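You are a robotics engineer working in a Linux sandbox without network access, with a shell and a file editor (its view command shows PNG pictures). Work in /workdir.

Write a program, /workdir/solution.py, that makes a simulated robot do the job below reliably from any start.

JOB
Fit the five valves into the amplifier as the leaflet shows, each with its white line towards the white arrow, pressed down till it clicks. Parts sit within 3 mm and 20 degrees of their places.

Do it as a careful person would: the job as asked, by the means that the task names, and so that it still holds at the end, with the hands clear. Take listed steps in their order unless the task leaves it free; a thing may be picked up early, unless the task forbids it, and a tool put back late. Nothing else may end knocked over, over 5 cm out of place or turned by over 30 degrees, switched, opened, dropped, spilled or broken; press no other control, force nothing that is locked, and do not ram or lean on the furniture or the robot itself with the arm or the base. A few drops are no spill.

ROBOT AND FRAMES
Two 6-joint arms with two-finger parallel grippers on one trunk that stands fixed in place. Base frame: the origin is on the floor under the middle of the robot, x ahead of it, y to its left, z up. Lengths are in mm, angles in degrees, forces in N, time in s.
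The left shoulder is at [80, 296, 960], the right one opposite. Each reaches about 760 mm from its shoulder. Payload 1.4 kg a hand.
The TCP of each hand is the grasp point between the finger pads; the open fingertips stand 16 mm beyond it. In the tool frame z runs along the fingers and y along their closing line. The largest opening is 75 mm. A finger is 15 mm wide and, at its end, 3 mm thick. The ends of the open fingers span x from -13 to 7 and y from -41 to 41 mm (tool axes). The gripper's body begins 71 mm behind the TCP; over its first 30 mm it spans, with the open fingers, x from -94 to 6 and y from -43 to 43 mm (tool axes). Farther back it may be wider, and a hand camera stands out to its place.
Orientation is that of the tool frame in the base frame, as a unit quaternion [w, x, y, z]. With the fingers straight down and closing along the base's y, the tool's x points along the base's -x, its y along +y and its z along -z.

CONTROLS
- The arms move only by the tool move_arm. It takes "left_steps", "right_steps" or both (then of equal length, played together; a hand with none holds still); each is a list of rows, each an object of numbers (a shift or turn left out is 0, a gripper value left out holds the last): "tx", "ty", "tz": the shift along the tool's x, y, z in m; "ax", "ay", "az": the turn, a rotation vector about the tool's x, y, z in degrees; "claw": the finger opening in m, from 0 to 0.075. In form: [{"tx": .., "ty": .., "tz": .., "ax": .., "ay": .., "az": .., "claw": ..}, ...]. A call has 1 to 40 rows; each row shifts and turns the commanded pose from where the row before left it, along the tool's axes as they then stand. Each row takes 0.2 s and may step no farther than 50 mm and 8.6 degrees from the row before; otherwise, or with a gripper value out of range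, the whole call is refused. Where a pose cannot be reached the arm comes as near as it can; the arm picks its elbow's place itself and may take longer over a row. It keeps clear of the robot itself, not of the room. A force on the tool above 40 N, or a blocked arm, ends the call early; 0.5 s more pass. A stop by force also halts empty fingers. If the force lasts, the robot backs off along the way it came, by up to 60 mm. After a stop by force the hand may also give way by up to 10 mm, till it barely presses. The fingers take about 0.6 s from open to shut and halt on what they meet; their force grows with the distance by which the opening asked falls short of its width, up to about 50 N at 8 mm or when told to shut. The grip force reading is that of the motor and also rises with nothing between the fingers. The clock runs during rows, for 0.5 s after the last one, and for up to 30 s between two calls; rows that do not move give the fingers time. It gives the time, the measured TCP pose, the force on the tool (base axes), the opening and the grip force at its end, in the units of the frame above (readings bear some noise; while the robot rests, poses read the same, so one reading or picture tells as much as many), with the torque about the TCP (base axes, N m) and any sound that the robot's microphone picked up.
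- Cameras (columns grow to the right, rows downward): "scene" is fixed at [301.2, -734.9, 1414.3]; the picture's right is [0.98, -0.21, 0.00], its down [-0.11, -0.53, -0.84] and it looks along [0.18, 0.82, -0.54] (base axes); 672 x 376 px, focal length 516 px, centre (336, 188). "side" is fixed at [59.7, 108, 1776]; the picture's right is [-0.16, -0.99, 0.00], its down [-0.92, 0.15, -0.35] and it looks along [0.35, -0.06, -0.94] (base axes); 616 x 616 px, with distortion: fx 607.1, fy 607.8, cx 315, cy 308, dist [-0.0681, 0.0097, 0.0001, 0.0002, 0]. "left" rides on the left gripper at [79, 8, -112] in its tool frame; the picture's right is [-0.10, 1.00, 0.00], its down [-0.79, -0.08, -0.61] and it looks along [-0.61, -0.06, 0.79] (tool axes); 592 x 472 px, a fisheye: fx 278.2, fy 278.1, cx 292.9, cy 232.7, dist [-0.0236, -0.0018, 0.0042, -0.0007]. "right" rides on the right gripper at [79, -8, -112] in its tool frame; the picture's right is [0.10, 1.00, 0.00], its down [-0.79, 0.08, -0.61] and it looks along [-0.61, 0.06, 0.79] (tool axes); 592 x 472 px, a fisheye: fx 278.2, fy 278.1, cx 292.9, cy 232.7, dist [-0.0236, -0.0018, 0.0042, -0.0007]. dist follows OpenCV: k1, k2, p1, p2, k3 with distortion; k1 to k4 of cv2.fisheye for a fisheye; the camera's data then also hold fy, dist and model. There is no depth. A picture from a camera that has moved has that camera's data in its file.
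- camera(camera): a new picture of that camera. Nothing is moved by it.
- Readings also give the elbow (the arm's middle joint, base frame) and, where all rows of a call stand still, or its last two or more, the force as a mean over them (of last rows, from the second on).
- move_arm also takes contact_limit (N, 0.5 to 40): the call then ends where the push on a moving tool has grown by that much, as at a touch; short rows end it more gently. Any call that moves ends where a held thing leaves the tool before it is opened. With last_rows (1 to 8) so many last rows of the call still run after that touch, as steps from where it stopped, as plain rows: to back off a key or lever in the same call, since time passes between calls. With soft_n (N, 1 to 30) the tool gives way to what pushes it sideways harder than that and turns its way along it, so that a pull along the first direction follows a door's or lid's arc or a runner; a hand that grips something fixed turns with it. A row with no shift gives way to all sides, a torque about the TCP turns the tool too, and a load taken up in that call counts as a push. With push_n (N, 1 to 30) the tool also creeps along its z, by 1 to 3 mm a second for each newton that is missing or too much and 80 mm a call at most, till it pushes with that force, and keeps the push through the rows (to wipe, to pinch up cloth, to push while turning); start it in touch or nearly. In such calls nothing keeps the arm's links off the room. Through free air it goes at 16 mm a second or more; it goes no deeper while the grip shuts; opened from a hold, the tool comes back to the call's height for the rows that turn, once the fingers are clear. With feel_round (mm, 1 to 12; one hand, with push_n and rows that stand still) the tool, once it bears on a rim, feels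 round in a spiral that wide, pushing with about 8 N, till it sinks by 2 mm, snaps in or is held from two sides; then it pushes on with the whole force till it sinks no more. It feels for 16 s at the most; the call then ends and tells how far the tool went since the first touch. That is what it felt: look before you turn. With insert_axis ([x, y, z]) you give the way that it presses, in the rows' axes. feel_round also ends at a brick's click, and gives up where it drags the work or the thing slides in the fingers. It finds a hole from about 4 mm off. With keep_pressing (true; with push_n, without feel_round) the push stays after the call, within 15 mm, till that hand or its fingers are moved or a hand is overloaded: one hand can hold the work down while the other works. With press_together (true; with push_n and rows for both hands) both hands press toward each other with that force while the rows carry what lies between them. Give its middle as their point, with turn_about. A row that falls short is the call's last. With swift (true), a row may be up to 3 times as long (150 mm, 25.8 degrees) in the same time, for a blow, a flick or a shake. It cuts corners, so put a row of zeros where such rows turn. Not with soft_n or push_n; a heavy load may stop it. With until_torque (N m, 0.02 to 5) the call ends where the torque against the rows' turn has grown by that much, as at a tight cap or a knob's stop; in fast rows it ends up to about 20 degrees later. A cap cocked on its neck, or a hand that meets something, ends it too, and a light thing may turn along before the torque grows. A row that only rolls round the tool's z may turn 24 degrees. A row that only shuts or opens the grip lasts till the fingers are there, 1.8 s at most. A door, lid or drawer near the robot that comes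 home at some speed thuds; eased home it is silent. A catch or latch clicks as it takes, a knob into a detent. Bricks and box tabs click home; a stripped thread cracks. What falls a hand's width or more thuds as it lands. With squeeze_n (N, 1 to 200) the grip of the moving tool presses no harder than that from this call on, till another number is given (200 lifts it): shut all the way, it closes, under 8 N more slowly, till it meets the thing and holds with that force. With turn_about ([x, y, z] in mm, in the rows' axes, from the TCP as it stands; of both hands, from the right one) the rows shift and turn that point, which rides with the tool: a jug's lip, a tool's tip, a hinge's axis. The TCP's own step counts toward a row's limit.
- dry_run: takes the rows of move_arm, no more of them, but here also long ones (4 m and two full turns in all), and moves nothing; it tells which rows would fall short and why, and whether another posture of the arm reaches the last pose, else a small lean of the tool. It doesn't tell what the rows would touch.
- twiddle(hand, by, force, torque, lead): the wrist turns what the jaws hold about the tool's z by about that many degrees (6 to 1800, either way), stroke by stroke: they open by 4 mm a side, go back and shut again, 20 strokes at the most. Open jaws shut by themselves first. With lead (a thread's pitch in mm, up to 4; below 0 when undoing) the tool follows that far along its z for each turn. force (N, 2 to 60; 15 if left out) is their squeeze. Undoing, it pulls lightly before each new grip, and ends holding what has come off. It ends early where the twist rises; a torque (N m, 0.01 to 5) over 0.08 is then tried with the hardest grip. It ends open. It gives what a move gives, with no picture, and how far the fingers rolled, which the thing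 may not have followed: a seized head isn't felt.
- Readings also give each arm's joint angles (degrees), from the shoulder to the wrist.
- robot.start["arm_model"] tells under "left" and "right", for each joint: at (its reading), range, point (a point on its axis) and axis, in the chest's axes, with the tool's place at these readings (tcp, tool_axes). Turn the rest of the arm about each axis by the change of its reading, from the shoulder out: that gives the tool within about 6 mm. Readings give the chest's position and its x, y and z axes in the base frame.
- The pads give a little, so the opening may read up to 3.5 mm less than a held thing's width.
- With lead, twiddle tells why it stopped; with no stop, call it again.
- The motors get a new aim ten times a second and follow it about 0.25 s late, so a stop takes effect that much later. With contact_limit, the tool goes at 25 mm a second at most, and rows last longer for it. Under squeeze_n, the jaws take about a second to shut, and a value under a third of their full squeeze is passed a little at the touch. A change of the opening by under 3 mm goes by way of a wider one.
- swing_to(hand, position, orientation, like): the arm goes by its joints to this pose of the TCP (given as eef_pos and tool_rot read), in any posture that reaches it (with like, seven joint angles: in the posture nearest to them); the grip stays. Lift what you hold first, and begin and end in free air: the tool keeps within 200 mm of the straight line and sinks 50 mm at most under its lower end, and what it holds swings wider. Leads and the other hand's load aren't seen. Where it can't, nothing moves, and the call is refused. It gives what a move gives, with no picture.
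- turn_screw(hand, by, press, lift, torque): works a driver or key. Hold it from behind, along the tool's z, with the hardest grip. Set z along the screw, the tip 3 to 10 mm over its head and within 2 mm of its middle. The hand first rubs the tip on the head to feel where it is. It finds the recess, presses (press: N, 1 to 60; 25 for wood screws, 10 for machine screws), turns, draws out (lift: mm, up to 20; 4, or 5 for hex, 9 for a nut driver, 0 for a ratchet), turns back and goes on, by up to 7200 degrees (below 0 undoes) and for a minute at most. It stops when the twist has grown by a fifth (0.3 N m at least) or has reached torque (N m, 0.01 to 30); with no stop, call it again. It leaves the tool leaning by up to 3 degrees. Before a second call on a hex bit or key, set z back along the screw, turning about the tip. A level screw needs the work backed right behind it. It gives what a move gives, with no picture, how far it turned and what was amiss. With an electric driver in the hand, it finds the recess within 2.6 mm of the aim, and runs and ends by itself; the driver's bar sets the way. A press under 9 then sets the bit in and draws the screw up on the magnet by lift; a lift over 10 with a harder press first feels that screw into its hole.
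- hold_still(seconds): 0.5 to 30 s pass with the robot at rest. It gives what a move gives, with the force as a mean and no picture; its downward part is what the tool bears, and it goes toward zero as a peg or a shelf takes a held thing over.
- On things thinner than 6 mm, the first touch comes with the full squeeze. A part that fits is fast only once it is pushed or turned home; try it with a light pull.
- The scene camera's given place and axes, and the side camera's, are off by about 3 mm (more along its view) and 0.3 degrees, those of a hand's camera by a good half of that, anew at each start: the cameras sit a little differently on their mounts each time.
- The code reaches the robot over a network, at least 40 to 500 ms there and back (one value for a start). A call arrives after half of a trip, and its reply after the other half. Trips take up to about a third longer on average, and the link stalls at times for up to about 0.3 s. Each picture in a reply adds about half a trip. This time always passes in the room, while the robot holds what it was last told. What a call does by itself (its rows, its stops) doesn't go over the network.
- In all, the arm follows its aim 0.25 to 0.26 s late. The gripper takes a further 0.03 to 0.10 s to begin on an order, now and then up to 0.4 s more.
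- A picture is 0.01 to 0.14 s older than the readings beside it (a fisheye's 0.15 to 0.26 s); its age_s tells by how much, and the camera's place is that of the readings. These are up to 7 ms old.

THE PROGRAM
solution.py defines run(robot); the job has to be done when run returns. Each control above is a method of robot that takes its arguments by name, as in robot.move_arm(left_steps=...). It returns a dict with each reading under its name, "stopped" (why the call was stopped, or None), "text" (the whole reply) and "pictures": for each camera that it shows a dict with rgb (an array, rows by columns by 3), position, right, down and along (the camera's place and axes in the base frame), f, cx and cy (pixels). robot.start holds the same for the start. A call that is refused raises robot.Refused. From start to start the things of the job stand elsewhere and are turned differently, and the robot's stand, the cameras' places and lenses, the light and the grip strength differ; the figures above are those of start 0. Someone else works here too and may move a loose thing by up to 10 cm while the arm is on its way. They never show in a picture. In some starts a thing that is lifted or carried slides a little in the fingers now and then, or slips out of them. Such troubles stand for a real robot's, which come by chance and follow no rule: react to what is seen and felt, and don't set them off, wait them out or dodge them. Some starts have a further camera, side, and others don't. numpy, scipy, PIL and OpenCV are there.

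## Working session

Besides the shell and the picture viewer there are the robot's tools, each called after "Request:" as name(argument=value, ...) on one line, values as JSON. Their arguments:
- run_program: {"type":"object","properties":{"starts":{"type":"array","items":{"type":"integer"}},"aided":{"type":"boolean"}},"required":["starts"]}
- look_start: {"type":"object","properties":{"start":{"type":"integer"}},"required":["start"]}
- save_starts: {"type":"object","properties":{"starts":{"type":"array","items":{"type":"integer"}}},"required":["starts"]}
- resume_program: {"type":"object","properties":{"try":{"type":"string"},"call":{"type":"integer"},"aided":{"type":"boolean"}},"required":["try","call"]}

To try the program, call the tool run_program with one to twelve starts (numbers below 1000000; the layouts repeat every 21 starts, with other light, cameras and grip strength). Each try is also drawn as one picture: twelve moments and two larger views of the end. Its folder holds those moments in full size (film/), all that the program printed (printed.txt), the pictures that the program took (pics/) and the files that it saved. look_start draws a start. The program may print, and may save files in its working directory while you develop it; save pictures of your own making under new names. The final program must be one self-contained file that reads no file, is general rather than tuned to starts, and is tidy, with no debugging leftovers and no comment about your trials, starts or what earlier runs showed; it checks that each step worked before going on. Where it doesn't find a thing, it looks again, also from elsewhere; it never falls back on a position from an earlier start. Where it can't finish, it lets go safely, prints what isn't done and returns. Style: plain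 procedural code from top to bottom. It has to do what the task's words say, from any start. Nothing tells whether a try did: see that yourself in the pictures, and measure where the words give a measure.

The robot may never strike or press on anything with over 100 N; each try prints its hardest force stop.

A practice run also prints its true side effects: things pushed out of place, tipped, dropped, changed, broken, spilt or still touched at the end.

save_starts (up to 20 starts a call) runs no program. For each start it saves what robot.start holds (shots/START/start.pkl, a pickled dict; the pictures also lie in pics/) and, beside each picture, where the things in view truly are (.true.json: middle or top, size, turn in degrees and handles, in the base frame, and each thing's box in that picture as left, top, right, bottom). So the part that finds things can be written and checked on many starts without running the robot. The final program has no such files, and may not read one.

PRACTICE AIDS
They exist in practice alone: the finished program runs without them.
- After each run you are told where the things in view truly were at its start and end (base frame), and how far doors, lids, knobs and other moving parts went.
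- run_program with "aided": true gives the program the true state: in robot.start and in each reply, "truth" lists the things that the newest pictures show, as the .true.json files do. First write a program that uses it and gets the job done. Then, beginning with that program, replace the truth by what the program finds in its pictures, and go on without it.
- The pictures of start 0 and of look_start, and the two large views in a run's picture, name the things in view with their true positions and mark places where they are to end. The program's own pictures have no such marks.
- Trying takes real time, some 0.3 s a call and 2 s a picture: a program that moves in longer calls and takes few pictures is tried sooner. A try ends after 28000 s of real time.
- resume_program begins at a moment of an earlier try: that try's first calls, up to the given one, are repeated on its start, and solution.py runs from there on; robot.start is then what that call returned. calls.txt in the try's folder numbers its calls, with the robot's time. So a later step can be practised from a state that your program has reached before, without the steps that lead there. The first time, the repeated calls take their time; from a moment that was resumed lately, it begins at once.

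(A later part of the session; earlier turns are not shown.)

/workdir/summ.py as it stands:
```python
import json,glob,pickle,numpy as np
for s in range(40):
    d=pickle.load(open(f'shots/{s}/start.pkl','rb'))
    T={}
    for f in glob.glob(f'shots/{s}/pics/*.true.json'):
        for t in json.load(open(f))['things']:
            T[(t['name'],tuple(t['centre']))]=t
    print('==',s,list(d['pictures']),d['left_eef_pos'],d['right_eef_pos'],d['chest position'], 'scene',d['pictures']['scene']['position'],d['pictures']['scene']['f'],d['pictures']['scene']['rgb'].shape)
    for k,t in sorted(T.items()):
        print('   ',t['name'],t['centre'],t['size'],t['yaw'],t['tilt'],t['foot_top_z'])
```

```bash
cd /workdir; sed -i "s/print('   ',t\['name'\].*/print('   ',*[v for a,v in t.items() if a!='box'])/" summ.py; python3 summ.py | head -230
```

```text
== 0 ['scene', 'right', 'left', 'side'] [311.7, 243.2, 1030.6] [269.4, -18.4, 1007.9] [-0.1, 0.1, 960.0] scene [ 301.2 -734.9 1414.3] 516.5 (376, 672, 3)
    brown based power valve [315.0, 124.0, 803.0] [32.0, 32.0, 87.0] 92.0 0 [760.0, 847.0]
    brown based power valve [598.0, 198.0, 776.0] [32.0, 32.0, 87.0] 101.0 92 [758.0, 794.0]
    memory stick [595.0, 335.0, 764.0] [17.0, 8.0, 53.0] 70.0 90 [760.0, 767.0]
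    small preamp valve [394.0, 247.0, 809.0] [21.0, 21.0, 56.0] -116.0 0 [781.0, 837.0]
    small preamp valve [401.0, 137.0, 809.0] [21.0, 21.0, 56.0] -61.0 0 [781.0, 837.0]
    tall rectifier valve [344.0, 37.0, 814.0] [43.0, 43.0, 108.0] 103.0 0 [760.0, 868.0]
    valve amplifier [550.0, -150.0, 815.0] [250.0, 149.0, 110.0] -90.0 0 [760.0, 870.0]
    valve rack [443.0, 198.0, 774.0] [190.0, 150.0, 28.0] -86.0 0 [760.0, 788.0]
== 1 ['scene', 'right', 'left', 'side'] [285.7, 271.4, 1007.4] [396.6, -297.5, 883.2] [0.0, -0.1, 960.0] scene [ 106.5 -461.  1648.1] 507.9 (376, 672, 3)
    brown based power valve [317.0, 138.0, 803.0] [32.0, 32.0, 87.0] 95.0 0 [760.0, 847.0]
    brown based power valve [333.0, 313.0, 803.0] [32.0, 32.0, 87.0] 63.0 0 [760.0, 847.0]
    drive gain knob [666.0, -298.0, 803.0] [[666.0, -298.0, 804.0]] turns [0.0, 0.0, -1.0] [666.0, -298.0, 796.0] 135.0 [0.0, 270.0]
    drive pedal [630.0, -315.0, 778.0] [66.0, 36.0, 120.0] -90.0 90 [760.0, 796.0]
    drive pedal footswitch [594.0, -315.0, 806.0] [[594.0, -315.0, 810.0]] slides [0.0, 0.0, -1.0] -0.0 [0.0, 2.0]
    drive tone knob [666.0, -332.0, 803.0] [[666.0, -332.0, 804.0]] turns [0.0, 0.0, -1.0] [666.0, -332.0, 796.0] 135.0 [0.0, 270.0]
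    echo mix knob [666.0, -452.0, 803.0] [[666.0, -452.0, 804.0]] turns [0.0, 0.0, -1.0] [666.0, -452.0, 796.0] 135.0 [0.0, 270.0]
    echo pedal [630.0, -435.0, 778.0] [66.0, 36.0, 120.0] -90.0 90 [760.0, 796.0]
    echo pedal footswitch [594.0, -435.0, 806.0] [[594.0, -435.0, 810.0]] slides [0.0, 0.0, -1.0] -0.0 [0.0, 2.0]
    echo time knob [666.0, -418.0, 803.0] [[666.0, -418.0, 804.0]] turns [0.0, 0.0, -1.0] [666.0, -418.0, 796.0] 135.0 [0.0, 270.0]
    patch lead plug [699.0, -331.0, 778.0] [13.0, 13.0, 62.0] -90.0 90 [772.0, 784.0]
    small preamp valve [386.0, 248.0, 809.0] [21.0, 21.0, 56.0] -120.0 0 [781.0, 837.0]
    small preamp valve [387.0, 138.0, 809.0] [21.0, 21.0, 56.0] -65.0 0 [781.0, 837.0]
    tall rectifier valve [565.0, 172.0, 814.0] [43.0, 43.0, 108.0] -140.0 0 [760.0, 868.0]
    valve amplifier [550.0, -100.0, 815.0] [250.0, 149.0, 110.0] -90.0 0 [760.0, 870.0]
    valve rack [431.0, 196.0, 774.0] [190.0, 150.0, 28.0] -90.0 0 [760.0, 788.0]
== 2 ['scene', 'right', 'left', 'side'] [177.6, 527.7, 1005.5] [396.9, -304.4, 882.8] [-0.0, -0.0, 960.1] scene [  84.8 -750.7 1862.8] 516.5 (376, 672, 3)
    back arrow key [29.0, 661.0, 769.0] [[29.0, 661.0, 770.0]] slides [-0.01, 0.08, -1.0] -0.0 [0.0, 2.0]
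    brown based power valve [391.0, 411.0, 803.0] [32.0, 32.0, 87.0] -92.0 0 [760.0, 847.0]
    brown based power valve [600.0, 207.0, 803.0] [32.0, 32.0, 87.0] -129.0 0 [760.0, 847.0]
    computer mouse [197.0, 693.0, 783.0] [86.0, 124.0, 46.0] 8.0 0 [760.0, 806.0]
    down arrow key [47.0, 663.0, 769.0] [[47.0, 663.0, 770.0]] slides [-0.01, 0.08, -1.0] -0.0 [0.0, 2.0]
    drive pedal [680.0, -265.0, 778.0] [66.0, 36.0, 120.0] -90.0 90 [760.0, 796.0]
    drive pedal footswitch [644.0, -265.0, 806.0] [[644.0, -265.0, 810.0]] slides [0.0, 0.0, -1.0] -0.0 [0.0, 2.0]
    echo pedal [680.0, -385.0, 778.0] [66.0, 36.0, 120.0] -90.0 90 [760.0, 796.0]
    echo pedal footswitch [644.0, -385.0, 806.0] [[644.0, -385.0, 810.0]] slides [0.0, 0.0, -1.0] -0.0 [0.0, 2.0]
    forward arrow key [65.0, 664.0, 769.0] [[65.0, 664.0, 770.0]] slides [-0.01, 0.08, -1.0] -0.0 [0.0, 2.0]
    mouse button [185.0, 716.0, 794.0] [[182.0, 724.0, 793.0]] slides [0.0, 0.0, -1.0] -0.0 [0.0, 1.0]
    scroll wheel [197.0, 729.0, 786.0] turns [0.99, 0.14, 0.0] [197.0, 729.0, 786.0] 0.0 [0.0, 360.0]
    second shift key [57.0, 682.0, 770.0] [[57.0, 682.0, 772.0]] slides [-0.01, 0.08, -1.0] -0.0 [0.0, 2.0]
    small preamp valve [426.0, 241.0, 809.0] [21.0, 21.0, 56.0] -69.0 0 [781.0, 837.0]
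    small preamp valve [435.0, 351.0, 809.0] [21.0, 21.0, 56.0] -124.0 0 [781.0, 837.0]
    tall rectifier valve [497.0, 131.0, 814.0] [43.0, 43.0, 108.0] 94.0 0 [760.0, 868.0]
== 3 ['scene', 'right', 'left', 'side'] [266.6, 289.8, 1005.4] [268.2, -39.2, 1007.4] [-0.0, -0.3, 960.1] scene [ 324.4 -568.9 1562.8] 516.5 (376, 672, 3)
    brown based power valve [422.0, 190.0, 803.0] [32.0, 32.0, 87.0] -114.0 0 [760.0, 847.0]
    brown based power valve [661.0, 334.0, 803.0] [32.0, 32.0, 87.0] -7.0 0 [760.0, 847.0]
    computer mouse [247.0, 643.0, 783.0] [86.0, 124.0, 46.0] 8.0 0 [760.0, 806.0]
    down arrow key [97.0, 613.0, 769.0] [[97.0, 613.0, 770.0]] slides [-0.01, 0.08, -1.0] -0.0 [0.0, 2.0]
    forward arrow key [115.0, 614.0, 769.0] [[115.0, 614.0, 770.0]] slides [-0.01, 0.08, -1.0] -0.0 [0.0, 2.0]
    mouse button [235.0, 666.0, 794.0] [[232.0, 674.0, 793.0]] slides [0.0, 0.0, -1.0] -0.0 [0.0, 1.0]
    scroll wheel [247.0, 679.0, 786.0] turns [0.99, 0.14, 0.0] [247.0, 679.0, 786.0] 0.0 [0.0, 360.0]
    second shift key [107.0, 632.0, 770.0] [[107.0, 632.0, 772.0]] slides [-0.01, 0.08, -1.0] -0.0 [0.0, 2.0]
    small preamp valve [529.0, 287.0, 809.0] [21.0, 21.0, 56.0] -113.0 0 [781.0, 837.0]
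    small preamp valve [543.0, 177.0, 809.0] [21.0, 21.0, 56.0] -58.0 0 [781.0, 837.0]
    tall rectifier valve [469.0, 311.0, 814.0] [43.0, 43.0, 108.0] -15.0 0 [760.0, 868.0]
    valve rack [581.0, 241.0, 774.0] [190.0, 150.0, 28.0] -83.0 0 [760.0, 788.0]
== 4 ['scene', 'right', 'left', 'side'] [304.8, 306.8, 1007.2] [268.9, -22.1, 1008.2] [-0.1, 0.0, 960.0] scene [1016.5 -426.3 1391.9] 407.5 (376, 672, 3)
    brown based power valve [387.0, 312.0, 803.0] [32.0, 32.0, 87.0] -130.0 0 [760.0, 847.0]
    brown based power valve [548.0, 225.0, 803.0] [32.0, 32.0, 87.0] -38.0 0 [760.0, 847.0]
    computer mouse [147.0, 593.0, 783.0] [86.0, 124.0, 46.0] 8.0 0 [760.0, 806.0]
    memory stick [595.0, 335.0, 764.0] [17.0, 8.0, 53.0] 70.0 90 [760.0, 767.0]
    mouse button [135.0, 616.0, 794.0] [[132.0, 624.0, 793.0]] slides [0.0, 0.0, -1.0] -0.0 [0.0, 1.0]
    scroll wheel [147.0, 629.0, 786.0] turns [0.99, 0.14, 0.0] [147.0, 629.0, 786.0] 0.0 [0.0, 360.0]
    small preamp valve [383.0, 136.0, 809.0] [21.0, 21.0, 56.0] -70.0 0 [781.0, 837.0]
    small preamp valve [392.0, 246.0, 809.0] [21.0, 21.0, 56.0] -125.0 0 [781.0, 837.0]
    tall rectifier valve [533.0, 300.0, 814.0] [43.0, 43.0, 108.0] -111.0 0 [760.0, 868.0]
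    valve amplifier [550.0, -150.0, 815.0] [250.0, 149.0, 110.0] -90.0 0 [760.0, 870.0]
    valve rack [432.0, 190.0, 774.0] [190.0, 150.0, 28.0] -95.0 0 [760.0, 788.0]
== 5 ['scene', 'right', 'left', 'side'] [225.6, 499.9, 1004.5] [268.3, -36.8, 1008.2] [0.0, -0.0, 959.9] scene [ 299.1 -677.6 1440.7] 516.5 (376, 672, 3)
    back arrow key [-21.0, 561.0, 769.0] [[-21.0, 561.0, 770.0]] slides [-0.01, 0.08, -1.0] -0.0 [0.0, 2.0]
    brown based power valve [359.0, 27.0, 803.0] [32.0, 32.0, 87.0] -116.0 0 [760.0, 847.0]
    brown based power valve [558.0, 258.0, 804.0] [32.0, 32.0, 87.0] -85.0 0 [760.0, 847.0]
    computer mouse [147.0, 593.0, 783.0] [86.0, 124.0, 46.0] 8.0 0 [760.0, 806.0]
    down arrow key [-3.0, 563.0, 769.0] [[-3.0, 563.0, 770.0]] slides [-0.01, 0.08, -1.0] -0.0 [0.0, 2.0]
    enter key [1.0, 600.0, 772.0] [[1.0, 600.0, 773.0]] slides [-0.01, 0.08, -1.0] -0.0 [0.0, 2.0]
    forward arrow key [15.0, 564.0, 769.0] [[15.0, 564.0, 770.0]] slides [-0.01, 0.08, -1.0] -0.0 [0.0, 2.0]
    hash key [6.0, 618.0, 773.0] [[6.0, 618.0, 775.0]] slides [-0.01, 0.08, -1.0] -0.0 [0.0, 2.0]
    mouse button [135.0, 616.0, 794.0] [[132.0, 624.0, 793.0]] slides [0.0, 0.0, -1.0] -0.0 [0.0, 1.0]
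    scroll wheel [147.0, 629.0, 786.0] turns [0.99, 0.14, 0.0] [147.0, 629.0, 786.0] 0.0 [0.0, 360.0]
    second shift key [7.0, 582.0, 770.0] [[7.0, 582.0, 772.0]] slides [-0.01, 0.08, -1.0] -0.0 [0.0, 2.0]
    small preamp valve [392.0, 196.0, 809.0] [21.0, 21.0, 56.0] -116.0 0 [781.0, 837.0]
    small preamp valve [399.0, 86.0, 809.0] [21.0, 21.0, 56.0] -61.0 0 [781.0, 837.0]
    tall rectifier valve [575.0, 225.0, 780.0] [43.0, 43.0, 108.0] 110.0 84 [748.0, 811.0]
    up arrow key [-18.0, 580.0, 770.0] [[-18.0, 580.0, 772.0]] slides [-0.01, 0.08, -1.0] -0.0 [0.0, 2.0]
    valve rack [441.0, 147.0, 774.0] [190.0, 150.0, 28.0] -86.0 0 [760.0, 788.0]
== 6 ['scene', 'right', 'left', 'side'] [306.1, 325.2, 1031.4] [269.8, -16.3, 1007.4] [0.0, -0.1, 960.0] scene [-262.2  955.7 2174.4] 516.5 (376, 672, 3)
    brown based power valve [434.0, 82.0, 776.0] [32.0, 32.0, 87.0] 178.0 92 [754.0, 798.0]
    brown based power valve [447.0, 374.0, 803.0] [32.0, 32.0, 87.0] -111.0 0 [760.0, 847.0]
    memory stick [645.0, 435.0, 764.0] [17.0, 8.0, 53.0] 70.0 90 [760.0, 767.0]
    small preamp valve [398.0, 205.0, 809.0] [21.0, 21.0, 56.0] -69.0 0 [781.0, 837.0]
    small preamp valve [405.0, 315.0, 809.0] [21.0, 21.0, 56.0] -124.0 0 [781.0, 837.0]
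    tall rectifier valve [553.0, 310.0, 814.0] [43.0, 43.0, 108.0] -152.0 0 [760.0, 868.0]
    valve amplifier [600.0, -50.0, 815.0] [250.0, 149.0, 110.0] -90.0 0 [760.0, 870.0]
    valve rack [446.0, 260.0, 774.0] [190.0, 150.0, 28.0] -94.0 0 [760.0, 788.0]
== 7 ['scene', 'right', 'left', 'side'] [292.4, 264.6, 1007.2] [266.9, -45.8, 1007.7] [0.3, -0.0, 960.1] scene [-394.4  982.2 2087.1] 516.5 (376, 672, 3)
    brown based power valve [326.0, 117.0, 803.0] [32.0, 32.0, 87.0] -40.0 0 [760.0, 847.0]
    brown based power valve [388.0, 305.0, 803.0] [32.0, 32.0, 87.0] 160.0 0 [760.0, 847.0]
    computer mouse [147.0, 593.0, 783.0] [86.0, 124.0, 46.0] 8.0 0 [760.0, 806.0]
    memory stick [595.0, 335.0, 764.0] [17.0, 8.0, 53.0] 70.0 90 [760.0, 767.0]
    mouse button [135.0, 616.0, 794.0] [[132.0, 624.0, 793.0]] slides [0.0, 0.0, -1.0] -0.0 [0.0, 1.0]
    scroll wheel [147.0, 629.0, 786.0] turns [0.99, 0.14, 0.0] [147.0, 629.0, 786.0] 0.0 [0.0, 360.0]
    small preamp valve [397.0, 117.0, 809.0] [21.0, 21.0, 56.0] -65.0 0 [781.0, 837.0]
    small preamp valve [397.0, 227.0, 809.0] [21.0, 21.0, 56.0] -120.0 0 [781.0, 837.0]
    tall rectifier valve [563.0, 195.0, 814.0] [43.0, 43.0, 108.0] -19.0 0 [760.0, 868.0]
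    valve amplifier [550.0, -150.0, 815.0] [250.0, 149.0, 110.0] -90.0 0 [760.0, 870.0]
    valve rack [442.0, 175.0, 774.0] [190.0, 150.0, 28.0] -90.0 0 [760.0, 788.0]
== 8 ['scene', 'right', 'left', 'side'] [312.3, 243.0, 1006.6] [268.1, -45.2, 1007.4] [-0.1, 0.1, 959.8] scene [  -91.1 -1265.1  1873.9] 516.5 (376, 672, 3)
    brown based power valve [318.0, 122.0, 803.0] [32.0, 32.0, 87.0] 122.0 0 [760.0, 847.0]
    brown based power valve [540.0, 248.0, 803.0] [32.0, 32.0, 87.0] -97.0 0 [760.0, 847.0]
    computer mouse [147.0, 593.0, 783.0] [86.0, 124.0, 46.0] 8.0 0 [760.0, 806.0]
    memory stick [595.0, 335.0, 764.0] [17.0, 8.0, 53.0] 70.0 90 [760.0, 767.0]
    small preamp valve [402.0, 69.0, 809.0] [21.0, 21.0, 56.0] -77.0 0 [781.0, 837.0]
    small preamp valve [426.0, 177.0, 809.0] [21.0, 21.0, 56.0] -132.0 0 [781.0, 837.0]
    tall rectifier valve [322.0, 54.0, 814.0] [43.0, 43.0, 108.0] 71.0 0 [760.0, 868.0]
    valve amplifier [550.0, -150.0, 815.0] [250.0, 149.0, 110.0] -90.0 0 [760.0, 870.0]
    valve rack [459.0, 116.0, 774.0] [190.0, 150.0, 28.0] -102.0 0 [760.0, 788.0]
== 9 ['scene', 'right', 'left', 'side'] [286.9, 273.8, 1006.9] [268.3, -23.0, 1008.3] [-0.0, -0.0, 960.1] scene [ 795.4 -352.5 1625.5] 363.7 (376, 672, 3)
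    brown based power valve [316.0, 266.0, 803.0] [32.0, 32.0, 87.0] -172.0 0 [760.0, 847.0]
    brown based power valve [494.0, 83.0, 803.0] [32.0, 32.0, 87.0] -116.0 0 [760.0, 847.0]
    memory stick [595.0, 385.0, 764.0] [17.0, 8.0, 53.0] 70.0 90 [760.0, 767.0]
    small preamp valve [383.0, 177.0, 809.0] [21.0, 21.0, 56.0] -65.0 0 [781.0, 837.0]
    small preamp valve [384.0, 287.0, 809.0] [21.0, 21.0, 56.0] -120.0 0 [781.0, 837.0]
    tall rectifier valve [534.0, 299.0, 814.0] [43.0, 43.0, 108.0] -70.0 0 [760.0, 868.0]
    valve amplifier [550.0, -100.0, 815.0] [250.0, 149.0, 110.0] -90.0 0 [760.0, 870.0]
    valve rack [428.0, 234.0, 774.0] [190.0, 150.0, 28.0] -90.0 0 [760.0, 788.0]
== 10 ['scene', 'right', 'left', 'side'] [304.3, 294.7, 1008.6] [265.6, -53.7, 1007.5] [0.2, 0.2, 960.1] scene [ 173.5  957.2 1774.5] 516.5 (376, 672, 3)
    brown based power valve [412.0, 213.0, 803.0] [32.0, 32.0, 87.0] -167.0 0 [760.0, 847.0]
    brown based power valve [517.0, 303.0, 803.0] [32.0, 32.0, 87.0] 164.0 0 [760.0, 847.0]
    computer mouse [247.0, 593.0, 783.0] [86.0, 124.0, 46.0] 8.0 0 [760.0, 806.0]
    down arrow key [97.0, 563.0, 769.0] [[97.0, 563.0, 770.0]] slides [-0.01, 0.08, -1.0] -0.0 [0.0, 2.0]
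    enter key [101.0, 600.0, 772.0] [[101.0, 600.0, 773.0]] slides [-0.01, 0.08, -1.0] -0.0 [0.0, 2.0]
    forward arrow key [115.0, 564.0, 769.0] [[115.0, 564.0, 770.0]] slides [-0.01, 0.08, -1.0] -0.0 [0.0, 2.0]
    hash key [106.0, 618.0, 773.0] [[106.0, 618.0, 775.0]] slides [-0.01, 0.08, -1.0] -0.0 [0.0, 2.0]
    mouse button [235.0, 616.0, 794.0] [[232.0, 624.0, 793.0]] slides [0.0, 0.0, -1.0] -0.0 [0.0, 1.0]
    scroll wheel [247.0, 629.0, 786.0] turns [0.99, 0.14, 0.0] [247.0, 629.0, 786.0] 0.0 [0.0, 360.0]
    second shift key [107.0, 582.0, 770.0] [[107.0, 582.0, 772.0]] slides [-0.01, 0.08, -1.0] -0.0 [0.0, 2.0]
    small preamp valve [487.0, 109.0, 809.0] [21.0, 21.0, 56.0] -65.0 0 [781.0, 837.0]
    small preamp valve [488.0, 219.0, 809.0] [21.0, 21.0, 56.0] -120.0 0 [781.0, 837.0]
    tall rectifier valve [651.0, 217.0, 814.0] [43.0, 43.0, 108.0] -40.0 0 [760.0, 868.0]
    valve rack [532.0, 167.0, 774.0] [190.0, 150.0, 28.0] -90.0 0 [760.0, 788.0]
== 11 ['scene', 'right', 'left', 'side'] [340.4, 256.3, 1007.5] [267.3, -42.2, 1007.3] [-0.0, -0.1, 960.1] scene [ 377.2 -485.8 1655. ] 516.5 (376, 672, 3)
    brown based power valve [515.0, 294.0, 803.0] [32.0, 32.0, 87.0] 3.0 0 [760.0, 847.0]
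    brown based power valve [644.0, 84.0, 803.0] [32.0, 32.0, 87.0] -15.0 0 [760.0, 847.0]
    computer mouse [247.0, 593.0, 783.0] [86.0, 124.0, 46.0] 8.0 0 [760.0, 806.0]
    memory stick [695.0, 335.0, 764.0] [17.0, 8.0, 53.0] 70.0 90 [760.0, 767.0]
    mouse button [235.0, 616.0, 794.0] [[232.0, 624.0, 793.0]] slides [0.0, 0.0, -1.0] -0.0 [0.0, 1.0]
    scroll wheel [247.0, 629.0, 786.0] turns [0.99, 0.14, 0.0] [247.0, 629.0, 786.0] 0.0 [0.0, 360.0]
    small preamp valve [497.0, 117.0, 809.0] [21.0, 21.0, 56.0] -65.0 0 [781.0, 837.0]
    small preamp valve [497.0, 227.0, 809.0] [21.0, 21.0, 56.0] -120.0 0 [781.0, 837.0]
    tall rectifier valve [424.0, 149.0, 814.0] [43.0, 43.0, 108.0] 50.0 0 [760.0, 868.0]
    valve rack [542.0, 175.0, 774.0] [190.0, 150.0, 28.0] -90.0 0 [760.0, 788.0]
== 12 ['scene', 'right', 'left', 'side'] [323.7, 226.1, 1006.2] [266.4, -51.8, 1007.3] [-0.0, 0.1, 960.0] scene [ 851.3 -400.6 1583.2] 385.9 (376, 672, 3)
    brown based power valve [490.0, 269.0, 803.0] [32.0, 32.0, 87.0] 0.0 0 [760.0, 847.0]
    brown based power valve [561.0, 160.0, 803.0] [32.0, 32.0, 87.0] 61.0 0 [760.0, 847.0]
    memory stick [595.0, 335.0, 764.0] [17.0, 8.0, 53.0] 70.0 90 [760.0, 767.0]
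    small preamp valve [353.0, 216.0, 809.0] [21.0, 21.0, 56.0] -118.0 0 [781.0, 837.0]
    small preamp valve [357.0, 106.0, 809.0] [21.0, 21.0, 56.0] -63.0 0 [781.0, 837.0]
    tall rectifier valve [416.0, 53.0, 814.0] [43.0, 43.0, 108.0] 50.0 0 [760.0, 868.0]
    valve amplifier [550.0, -150.0, 815.0] [250.0, 149.0, 110.0] -90.0 0 [760.0, 870.0]
    valve rack [400.0, 166.0, 774.0] [190.0, 150.0, 28.0] -88.0 0 [760.0, 788.0]
== 13 ['scene', 'right', 'left', 'side'] [310.6, 246.1, 1007.1] [265.4, -46.7, 1007.9] [0.2, 0.0, 960.1] scene [ 283.  -726.7 1396.1] 516.5 (376, 672, 3)
    brown based power valve [488.0, 300.0, 803.0] [32.0, 32.0, 87.0] 32.0 0 [760.0, 847.0]
    brown based power valve [570.0, 243.0, 803.0] [32.0, 32.0, 87.0] 94.0 0 [760.0, 847.0]
    computer mouse [147.0, 593.0, 783.0] [86.0, 124.0, 46.0] 8.0 0 [760.0, 806.0]
    memory stick [595.0, 335.0, 764.0] [17.0, 8.0, 53.0] 70.0 90 [760.0, 767.0]
    small preamp valve [360.0, 79.0, 809.0] [21.0, 21.0, 56.0] -70.0 0 [781.0, 837.0]
    small preamp valve [370.0, 189.0, 809.0] [21.0, 21.0, 56.0] -125.0 0 [781.0, 837.0]
    tall rectifier valve [551.0, 112.0, 814.0] [43.0, 43.0, 108.0] -49.0 0 [760.0, 868.0]
    valve amplifier [550.0, -150.0, 815.0] [250.0, 149.0, 110.0] -90.0 0 [760.0, 870.0]
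    valve rack [410.0, 133.0, 774.0] [190.0, 150.0, 28.0] -95.0 0 [760.0, 788.0]
== 14 ['scene', 'right', 'left', 'side'] [167.5, 532.9, 1006.4] [397.0, -301.8, 882.8] [-0.0, 0.1, 959.9] scene [1403.8 -810.1 1934.9] 516.5 (376, 672, 3)
    brown based power valve [387.0, 348.0, 803.0] [32.0, 32.0, 87.0] -78.0 0 [760.0, 847.0]
    brown based power valve [479.0, 376.0, 803.0] [32.0, 32.0, 87.0] 103.0 0 [760.0, 847.0]
    computer mouse [147.0, 643.0, 783.0] [86.0, 124.0, 46.0] 8.0 0 [760.0, 806.0]
    drive gain knob [666.0, -298.0, 803.0] [[666.0, -298.0, 804.0]] turns [0.0, 0.0, -1.0] [666.0, -298.0, 796.0] 135.0 [0.0, 270.0]
    drive pedal [630.0, -315.0, 778.0] [66.0, 36.0, 120.0] -90.0 90 [760.0, 796.0]
    drive pedal footswitch [594.0, -315.0, 806.0] [[594.0, -315.0, 810.0]] slides [0.0, 0.0, -1.0] -0.0 [0.0, 2.0]
    drive tone knob [666.0, -332.0, 803.0] [[666.0, -332.0, 804.0]] turns [0.0, 0.0, -1.0] [666.0, -332.0, 796.0] 135.0 [0.0, 270.0]
    echo pedal [630.0, -435.0, 778.0] [66.0, 36.0, 120.0] -90.0 90 [760.0, 796.0]
    echo time knob [666.0, -418.0, 803.0] [[666.0, -418.0, 804.0]] turns [0.0, 0.0, -1.0] [666.0, -418.0, 796.0] 135.0 [0.0, 270.0]
    forward arrow key [15.0, 614.0, 769.0] [[15.0, 614.0, 770.0]] slides [-0.01, 0.08, -1.0] -0.0 [0.0, 2.0]
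    mouse button [135.0, 666.0, 794.0] [[132.0, 674.0, 793.0]] slides [0.0, 0.0, -1.0] -0.0 [0.0, 1.0]
    scroll wheel [147.0, 679.0, 786.0] turns [0.99, 0.14, 0.0] [147.0, 679.0, 786.0] 0.0 [0.0, 360.0]
    small preamp valve [363.0, 175.0, 809.0] [21.0, 21.0, 56.0] -73.0 0 [781.0, 837.0]
    small preamp valve [378.0, 284.0, 809.0] [21.0, 21.0, 56.0] -128.0 0 [781.0, 837.0]
    tall rectifier valve [558.0, 268.0, 814.0] [43.0, 43.0, 108.0] -149.0 0 [760.0, 868.0]
    valve amplifier [550.0, -100.0, 815.0] [250.0, 149.0, 110.0] -90.0 0 [760.0, 870.0]
== 15 ['scene', 'right', 'left', 'side'] [234.5, 494.5, 1004.9] [263.7, -59.6, 1007.7] [-0.0, 0.1, 960.1] scene [ 140.2  583.5 1723. ] 353.6 (376, 672, 3)
    back arrow key [-21.0, 561.0, 769.0] [[-21.0, 561.0, 770.0]] slides [-0.01, 0.08, -1.0] -0.0 [0.0, 2.0]
    backspace key [0.0, 636.0, 774.0] [[0.0, 636.0, 776.0]] slides [-0.01, 0.08, -1.0] -0.0 [0.0, 2.0]
    brown based power valve [434.0, 173.0, 803.0] [32.0, 32.0, 87.0] 142.0 0 [760.0, 847.0]
    brown based power valve [550.0, 48.0, 803.0] [32.0, 32.0, 87.0] -66.0 0 [760.0, 847.0]
    computer mouse [147.0, 593.0, 783.0] [86.0, 124.0, 46.0] 8.0 0 [760.0, 806.0]
    down arrow key [-3.0, 563.0, 769.0] [[-3.0, 563.0, 770.0]] slides [-0.01, 0.08, -1.0] -0.0 [0.0, 2.0]
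    enter key [1.0, 600.0, 772.0] [[1.0, 600.0, 773.0]] slides [-0.01, 0.08, -1.0] -0.0 [0.0, 2.0]
    forward arrow key [15.0, 564.0, 769.0] [[15.0, 564.0, 770.0]] slides [-0.01, 0.08, -1.0] -0.0 [0.0, 2.0]
    hash key [6.0, 618.0, 773.0] [[6.0, 618.0, 775.0]] slides [-0.01, 0.08, -1.0] -0.0 [0.0, 2.0]
    mouse button [135.0, 616.0, 794.0] [[132.0, 624.0, 793.0]] slides [0.0, 0.0, -1.0] -0.0 [0.0, 1.0]
    scroll wheel [147.0, 629.0, 786.0] turns [0.99, 0.14, 0.0] [147.0, 629.0, 786.0] 0.0 [0.0, 360.0]
    second shift key [7.0, 582.0, 770.0] [[7.0, 582.0, 772.0]] slides [-0.01, 0.08, -1.0] -0.0 [0.0, 2.0]
    small preamp valve [481.0, 139.0, 809.0] [21.0, 21.0, 56.0] -67.0 0 [781.0, 837.0]
    small preamp valve [485.0, 249.0, 809.0] [21.0, 21.0, 56.0] -122.0 0 [781.0, 837.0]
    tall rectifier valve [414.0, 23.0, 814.0] [43.0, 43.0, 108.0] 45.0 0 [760.0, 868.0]
    up arrow key [-18.0, 580.0, 770.0] [[-18.0, 580.0, 772.0]] slides [-0.01, 0.08, -1.0] -0.0 [0.0, 2.0]
== 16 ['scene', 'right', 'left', 'side'] [304.7, 253.8, 1007.5] [397.3, -302.1, 882.5] [0.1, 0.0, 959.9] scene [  34.5 -346.7 1658.6] 516.5 (376, 672, 3)
    brown based power valve [334.0, 233.0, 803.0] [32.0, 32.0, 87.0] -3.0 0 [760.0, 847.0]
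    brown based power valve [448.0, 70.0, 803.0] [32.0, 32.0, 87.0] -68.0 0 [760.0, 847.0]
    drive gain knob [666.0, -298.0, 803.0] [[666.0, -298.0, 804.0]] turns [0.0, 0.0, -1.0] [666.0, -298.0, 796.0] 135.0 [0.0, 270.0]
    drive pedal [630.0, -315.0, 778.0] [66.0, 36.0, 120.0] -90.0 90 [760.0, 796.0]
    drive pedal footswitch [594.0, -315.0, 806.0] [[594.0, -315.0, 810.0]] slides [0.0, 0.0, -1.0] -0.0 [0.0, 2.0]
    drive tone knob [666.0, -332.0, 803.0] [[666.0, -332.0, 804.0]] turns [0.0, 0.0, -1.0] [666.0, -332.0, 796.0] 135.0 [0.0, 270.0]
    echo mix knob [666.0, -452.0, 803.0] [[666.0, -452.0, 804.0]] turns [0.0, 0.0, -1.0] [666.0, -452.0, 796.0] 135.0 [0.0, 270.0]
    echo pedal [630.0, -435.0, 778.0] [66.0, 36.0, 120.0] -90.0 90 [760.0, 796.0]
    echo pedal footswitch [594.0, -435.0, 806.0] [[594.0, -435.0, 810.0]] slides [0.0, 0.0, -1.0] -0.0 [0.0, 2.0]
    echo time knob [666.0, -418.0, 803.0] [[666.0, -418.0, 804.0]] turns [0.0, 0.0, -1.0] [666.0, -418.0, 796.0] 135.0 [0.0, 270.0]
    patch lead plug [699.0, -331.0, 778.0] [13.0, 13.0, 62.0] -90.0 90 [772.0, 784.0]
    small preamp valve [426.0, 185.0, 809.0] [21.0, 21.0, 56.0] -75.0 0 [781.0, 837.0]
    small preamp valve [445.0, 293.0, 809.0] [21.0, 21.0, 56.0] -130.0 0 [781.0, 837.0]
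    tall rectifier valve [560.0, 109.0, 814.0] [43.0, 43.0, 108.0] -80.0 0 [760.0, 868.0]
    valve amplifier [550.0, -100.0, 815.0] [250.0, 149.0, 110.0] -90.0 0 [760.0, 870.0]
    valve rack [481.0, 234.0, 774.0] [190.0, 150.0, 28.0] -100.0 0 [760.0, 788.0]
== 17 ['scene', 'right', 'left', 'side'] [314.4, 239.1, 1028.9] [267.2, -44.3, 1007.5] [0.1, -0.3, 960.1] scene [ 690.  -627.1 1463.4] 419.9 (376, 672, 3)
    brown based power valve [517.0, 121.0, 803.0] [32.0, 32.0, 87.0] 177.0 0 [760.0, 847.0]
    brown based power valve [535.0, 207.0, 803.0] [32.0, 32.0, 87.0] 84.0 0 [760.0, 847.0]
    memory stick [595.0, 335.0, 764.0] [17.0, 8.0, 53.0] 70.0 90 [760.0, 767.0]
    small preamp valve [388.0, 174.0, 809.0] [21.0, 21.0, 56.0] -77.0 0 [781.0, 837.0]
    small preamp valve [410.0, 282.0, 809.0] [21.0, 21.0, 56.0] -132.0 0 [781.0, 837.0]
    tall rectifier valve [420.0, 41.0, 814.0] [43.0, 43.0, 108.0] 164.0 0 [760.0, 868.0]
    valve amplifier [550.0, -150.0, 815.0] [250.0, 149.0, 110.0] -90.0 0 [760.0, 870.0]
    valve rack [444.0, 222.0, 774.0] [190.0, 150.0, 28.0] -102.0 0 [760.0, 788.0]Traceback (most recent call last):
  File "/workdir/summ.py", line 10, in <module>
    print('   ',*[v for a,v in t.items() if a!='box'])
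    ~~~~~^^^^^^^^^^^^^^^^^^^^^^^^^^^^^^^^^^^^^^^^^^^^^
BrokenPipeError: [Errno 32] Broken pipe
```

```bash
cd /workdir; cat > summ2.py <<'E'
import json,glob,pickle,numpy as np
for s in range(40):
    d=pickle.load(open(f'shots/{s}/start.pkl','rb'))
    T={}
    for f in glob.glob(f'shots/{s}/pics/*.true.json'):
        for t in json.load(open(f))['things']:
            T[(t['name'],tuple(t['centre']))]=t
    o=f"{s} {'S' if 'side' in d['pictures'] else '-'} "
    for k,t in sorted(T.items()):
        if 'valve' in k[0] and 'small' not in k[0]:
            o+=f" {k[0].split()[1][:4]}({t['centre'][0]:.0f},{t['centre'][1]:.0f},y{t['yaw']:.0f}"+(f",T{t['tilt']}" if t['tilt'] else '')+")"
    print(o)
E
python3 summ2.py
python3 - <<'E'
import pickle,numpy as np,cv2
ims=[pickle.load(open(f'/workdir/shots/{s}/start.pkl','rb'))['pictures']['scene']['rgb'] for s in range(1,13)]
cv2.imwrite('/workdir/m_scene.png',np.vstack([np.hstack(ims[i*3:i*3+3]) for i in range(4)])[:,:,::-1])
d=pickle.load(open('/workdir/shots/0/start.pkl','rb'))
im=d['pictures']['side']['rgb'][0:210,220:500]
cv2.imwrite('/workdir/m_leaf.png',cv2.resize(im,None,fx=5,fy=5,interpolation=cv2.INTER_CUBIC)[:,:,::-1])
E
```

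```text
0 S  base(315,124,y92) base(598,198,y101,T92) rect(344,37,y103) ampl(550,-150,y-90) rack(443,198,y-86)
1 S  base(317,138,y95) base(333,313,y63) rect(565,172,y-140) ampl(550,-100,y-90) rack(431,196,y-90)
2 S  base(391,411,y-92) base(600,207,y-129) rect(497,131,y94)
3 S  base(422,190,y-114) base(661,334,y-7) rect(469,311,y-15) rack(581,241,y-83)
4 S  base(387,312,y-130) base(548,225,y-38) rect(533,300,y-111) ampl(550,-150,y-90) rack(432,190,y-95)
5 S  base(359,27,y-116) base(558,258,y-85) rect(575,225,y110,T84) rack(441,147,y-86)
6 S  base(434,82,y178,T92) base(447,374,y-111) rect(553,310,y-152) ampl(600,-50,y-90) rack(446,260,y-94)
7 S  base(326,117,y-40) base(388,305,y160) rect(563,195,y-19) ampl(550,-150,y-90) rack(442,175,y-90)
8 S  base(318,122,y122) base(540,248,y-97) rect(322,54,y71) ampl(550,-150,y-90) rack(459,116,y-102)
9 S  base(316,266,y-172) base(494,83,y-116) rect(534,299,y-70) ampl(550,-100,y-90) rack(428,234,y-90)
10 S  base(412,213,y-167) base(517,303,y164) rect(651,217,y-40) rack(532,167,y-90)
11 S  base(515,294,y3) base(644,84,y-15) rect(424,149,y50) rack(542,175,y-90)
12 S  base(490,269,y0) base(561,160,y61) rect(416,53,y50) ampl(550,-150,y-90) rack(400,166,y-88)
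13 S  base(488,300,y32) base(570,243,y94) rect(551,112,y-49) ampl(550,-150,y-90) rack(410,133,y-95)
14 S  base(387,348,y-78) base(479,376,y103) rect(558,268,y-149) ampl(550,-100,y-90)
15 S  base(434,173,y142) base(550,48,y-66) rect(414,23,y45)
16 S  base(334,233,y-3) base(448,70,y-68) rect(560,109,y-80) ampl(550,-100,y-90) rack(481,234,y-100)
17 S  base(517,121,y177) base(535,207,y84) rect(420,41,y164) ampl(550,-150,y-90) rack(444,222,y-102)
18 S  base(488,318,y48) base(593,64,y34) rect(481,39,y129) rack(529,196,y-101)
19 S  base(327,245,y172) base(339,130,y63) rect(399,286,y-140) ampl(550,-100,y-90) rack(498,183,y-76)
20 S  base(548,294,y106) base(570,202,y17) rect(330,140,y125) ampl(550,-150,y-90) rack(442,175,y-90)
21 S  base(315,124,y92) base(598,198,y101,T92) rect(344,37,y103) ampl(550,-150,y-90) rack(443,198,y-86)
22 S  base(317,138,y95) base(333,313,y63) rect(565,172,y-140) ampl(550,-100,y-90) rack(431,196,y-90)
23 S  base(391,411,y-92) base(600,207,y-129) rect(497,131,y94) ampl(600,-50,y-90) rack(476,295,y-94)
24 S  base(422,190,y-114) base(661,334,y-7) rect(469,311,y-15)
25 S  base(387,312,y-130) base(548,225,y-38) rect(533,300,y-111) ampl(550,-150,y-90) rack(432,190,y-95)
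26 S  base(359,27,y-116) base(558,258,y-85) rect(575,225,y110,T84) ampl(550,-150,y-90) rack(441,147,y-86)
27 S  base(434,82,y178,T92) base(447,374,y-111) rect(553,310,y-152) ampl(600,-50,y-90) rack(446,260,y-94)
28 S  base(326,117,y-40) base(388,305,y160) rect(563,195,y-19) ampl(550,-150,y-90) rack(442,175,y-90)
29 S  base(318,122,y122) base(540,248,y-97) rect(322,54,y71) ampl(550,-150,y-90) rack(459,116,y-102)
30 S  base(316,266,y-172) base(494,83,y-116) rect(534,299,y-70) ampl(550,-100,y-90) rack(428,234,y-90)
31 S  base(412,213,y-167) base(517,303,y164) rect(651,217,y-40) rack(532,167,y-90)
32 S  base(515,294,y3) base(644,84,y-15) rect(424,149,y50) rack(542,175,y-90)
33 S  base(490,269,y0) base(561,160,y61) rect(416,53,y50) ampl(550,-150,y-90) rack(400,166,y-88)
34 S  base(488,300,y32) base(570,243,y94) rect(551,112,y-49) ampl(550,-150,y-90) rack(410,133,y-95)
35 S  base(387,348,y-78) base(479,376,y103) rect(558,268,y-149) ampl(550,-100,y-90)
36 S  base(434,173,y142) base(550,48,y-66) rect(414,23,y45)
37 S  base(334,233,y-3) base(448,70,y-68) rect(560,109,y-80) ampl(550,-100,y-90) rack(481,234,y-100)
38 S  base(517,121,y177) base(535,207,y84) rect(420,41,y164) ampl(550,-150,y-90) rack(444,222,y-102)
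39 S  base(488,318,y48) base(593,64,y34) rect(481,39,y129) rack(529,196,y-101)
```

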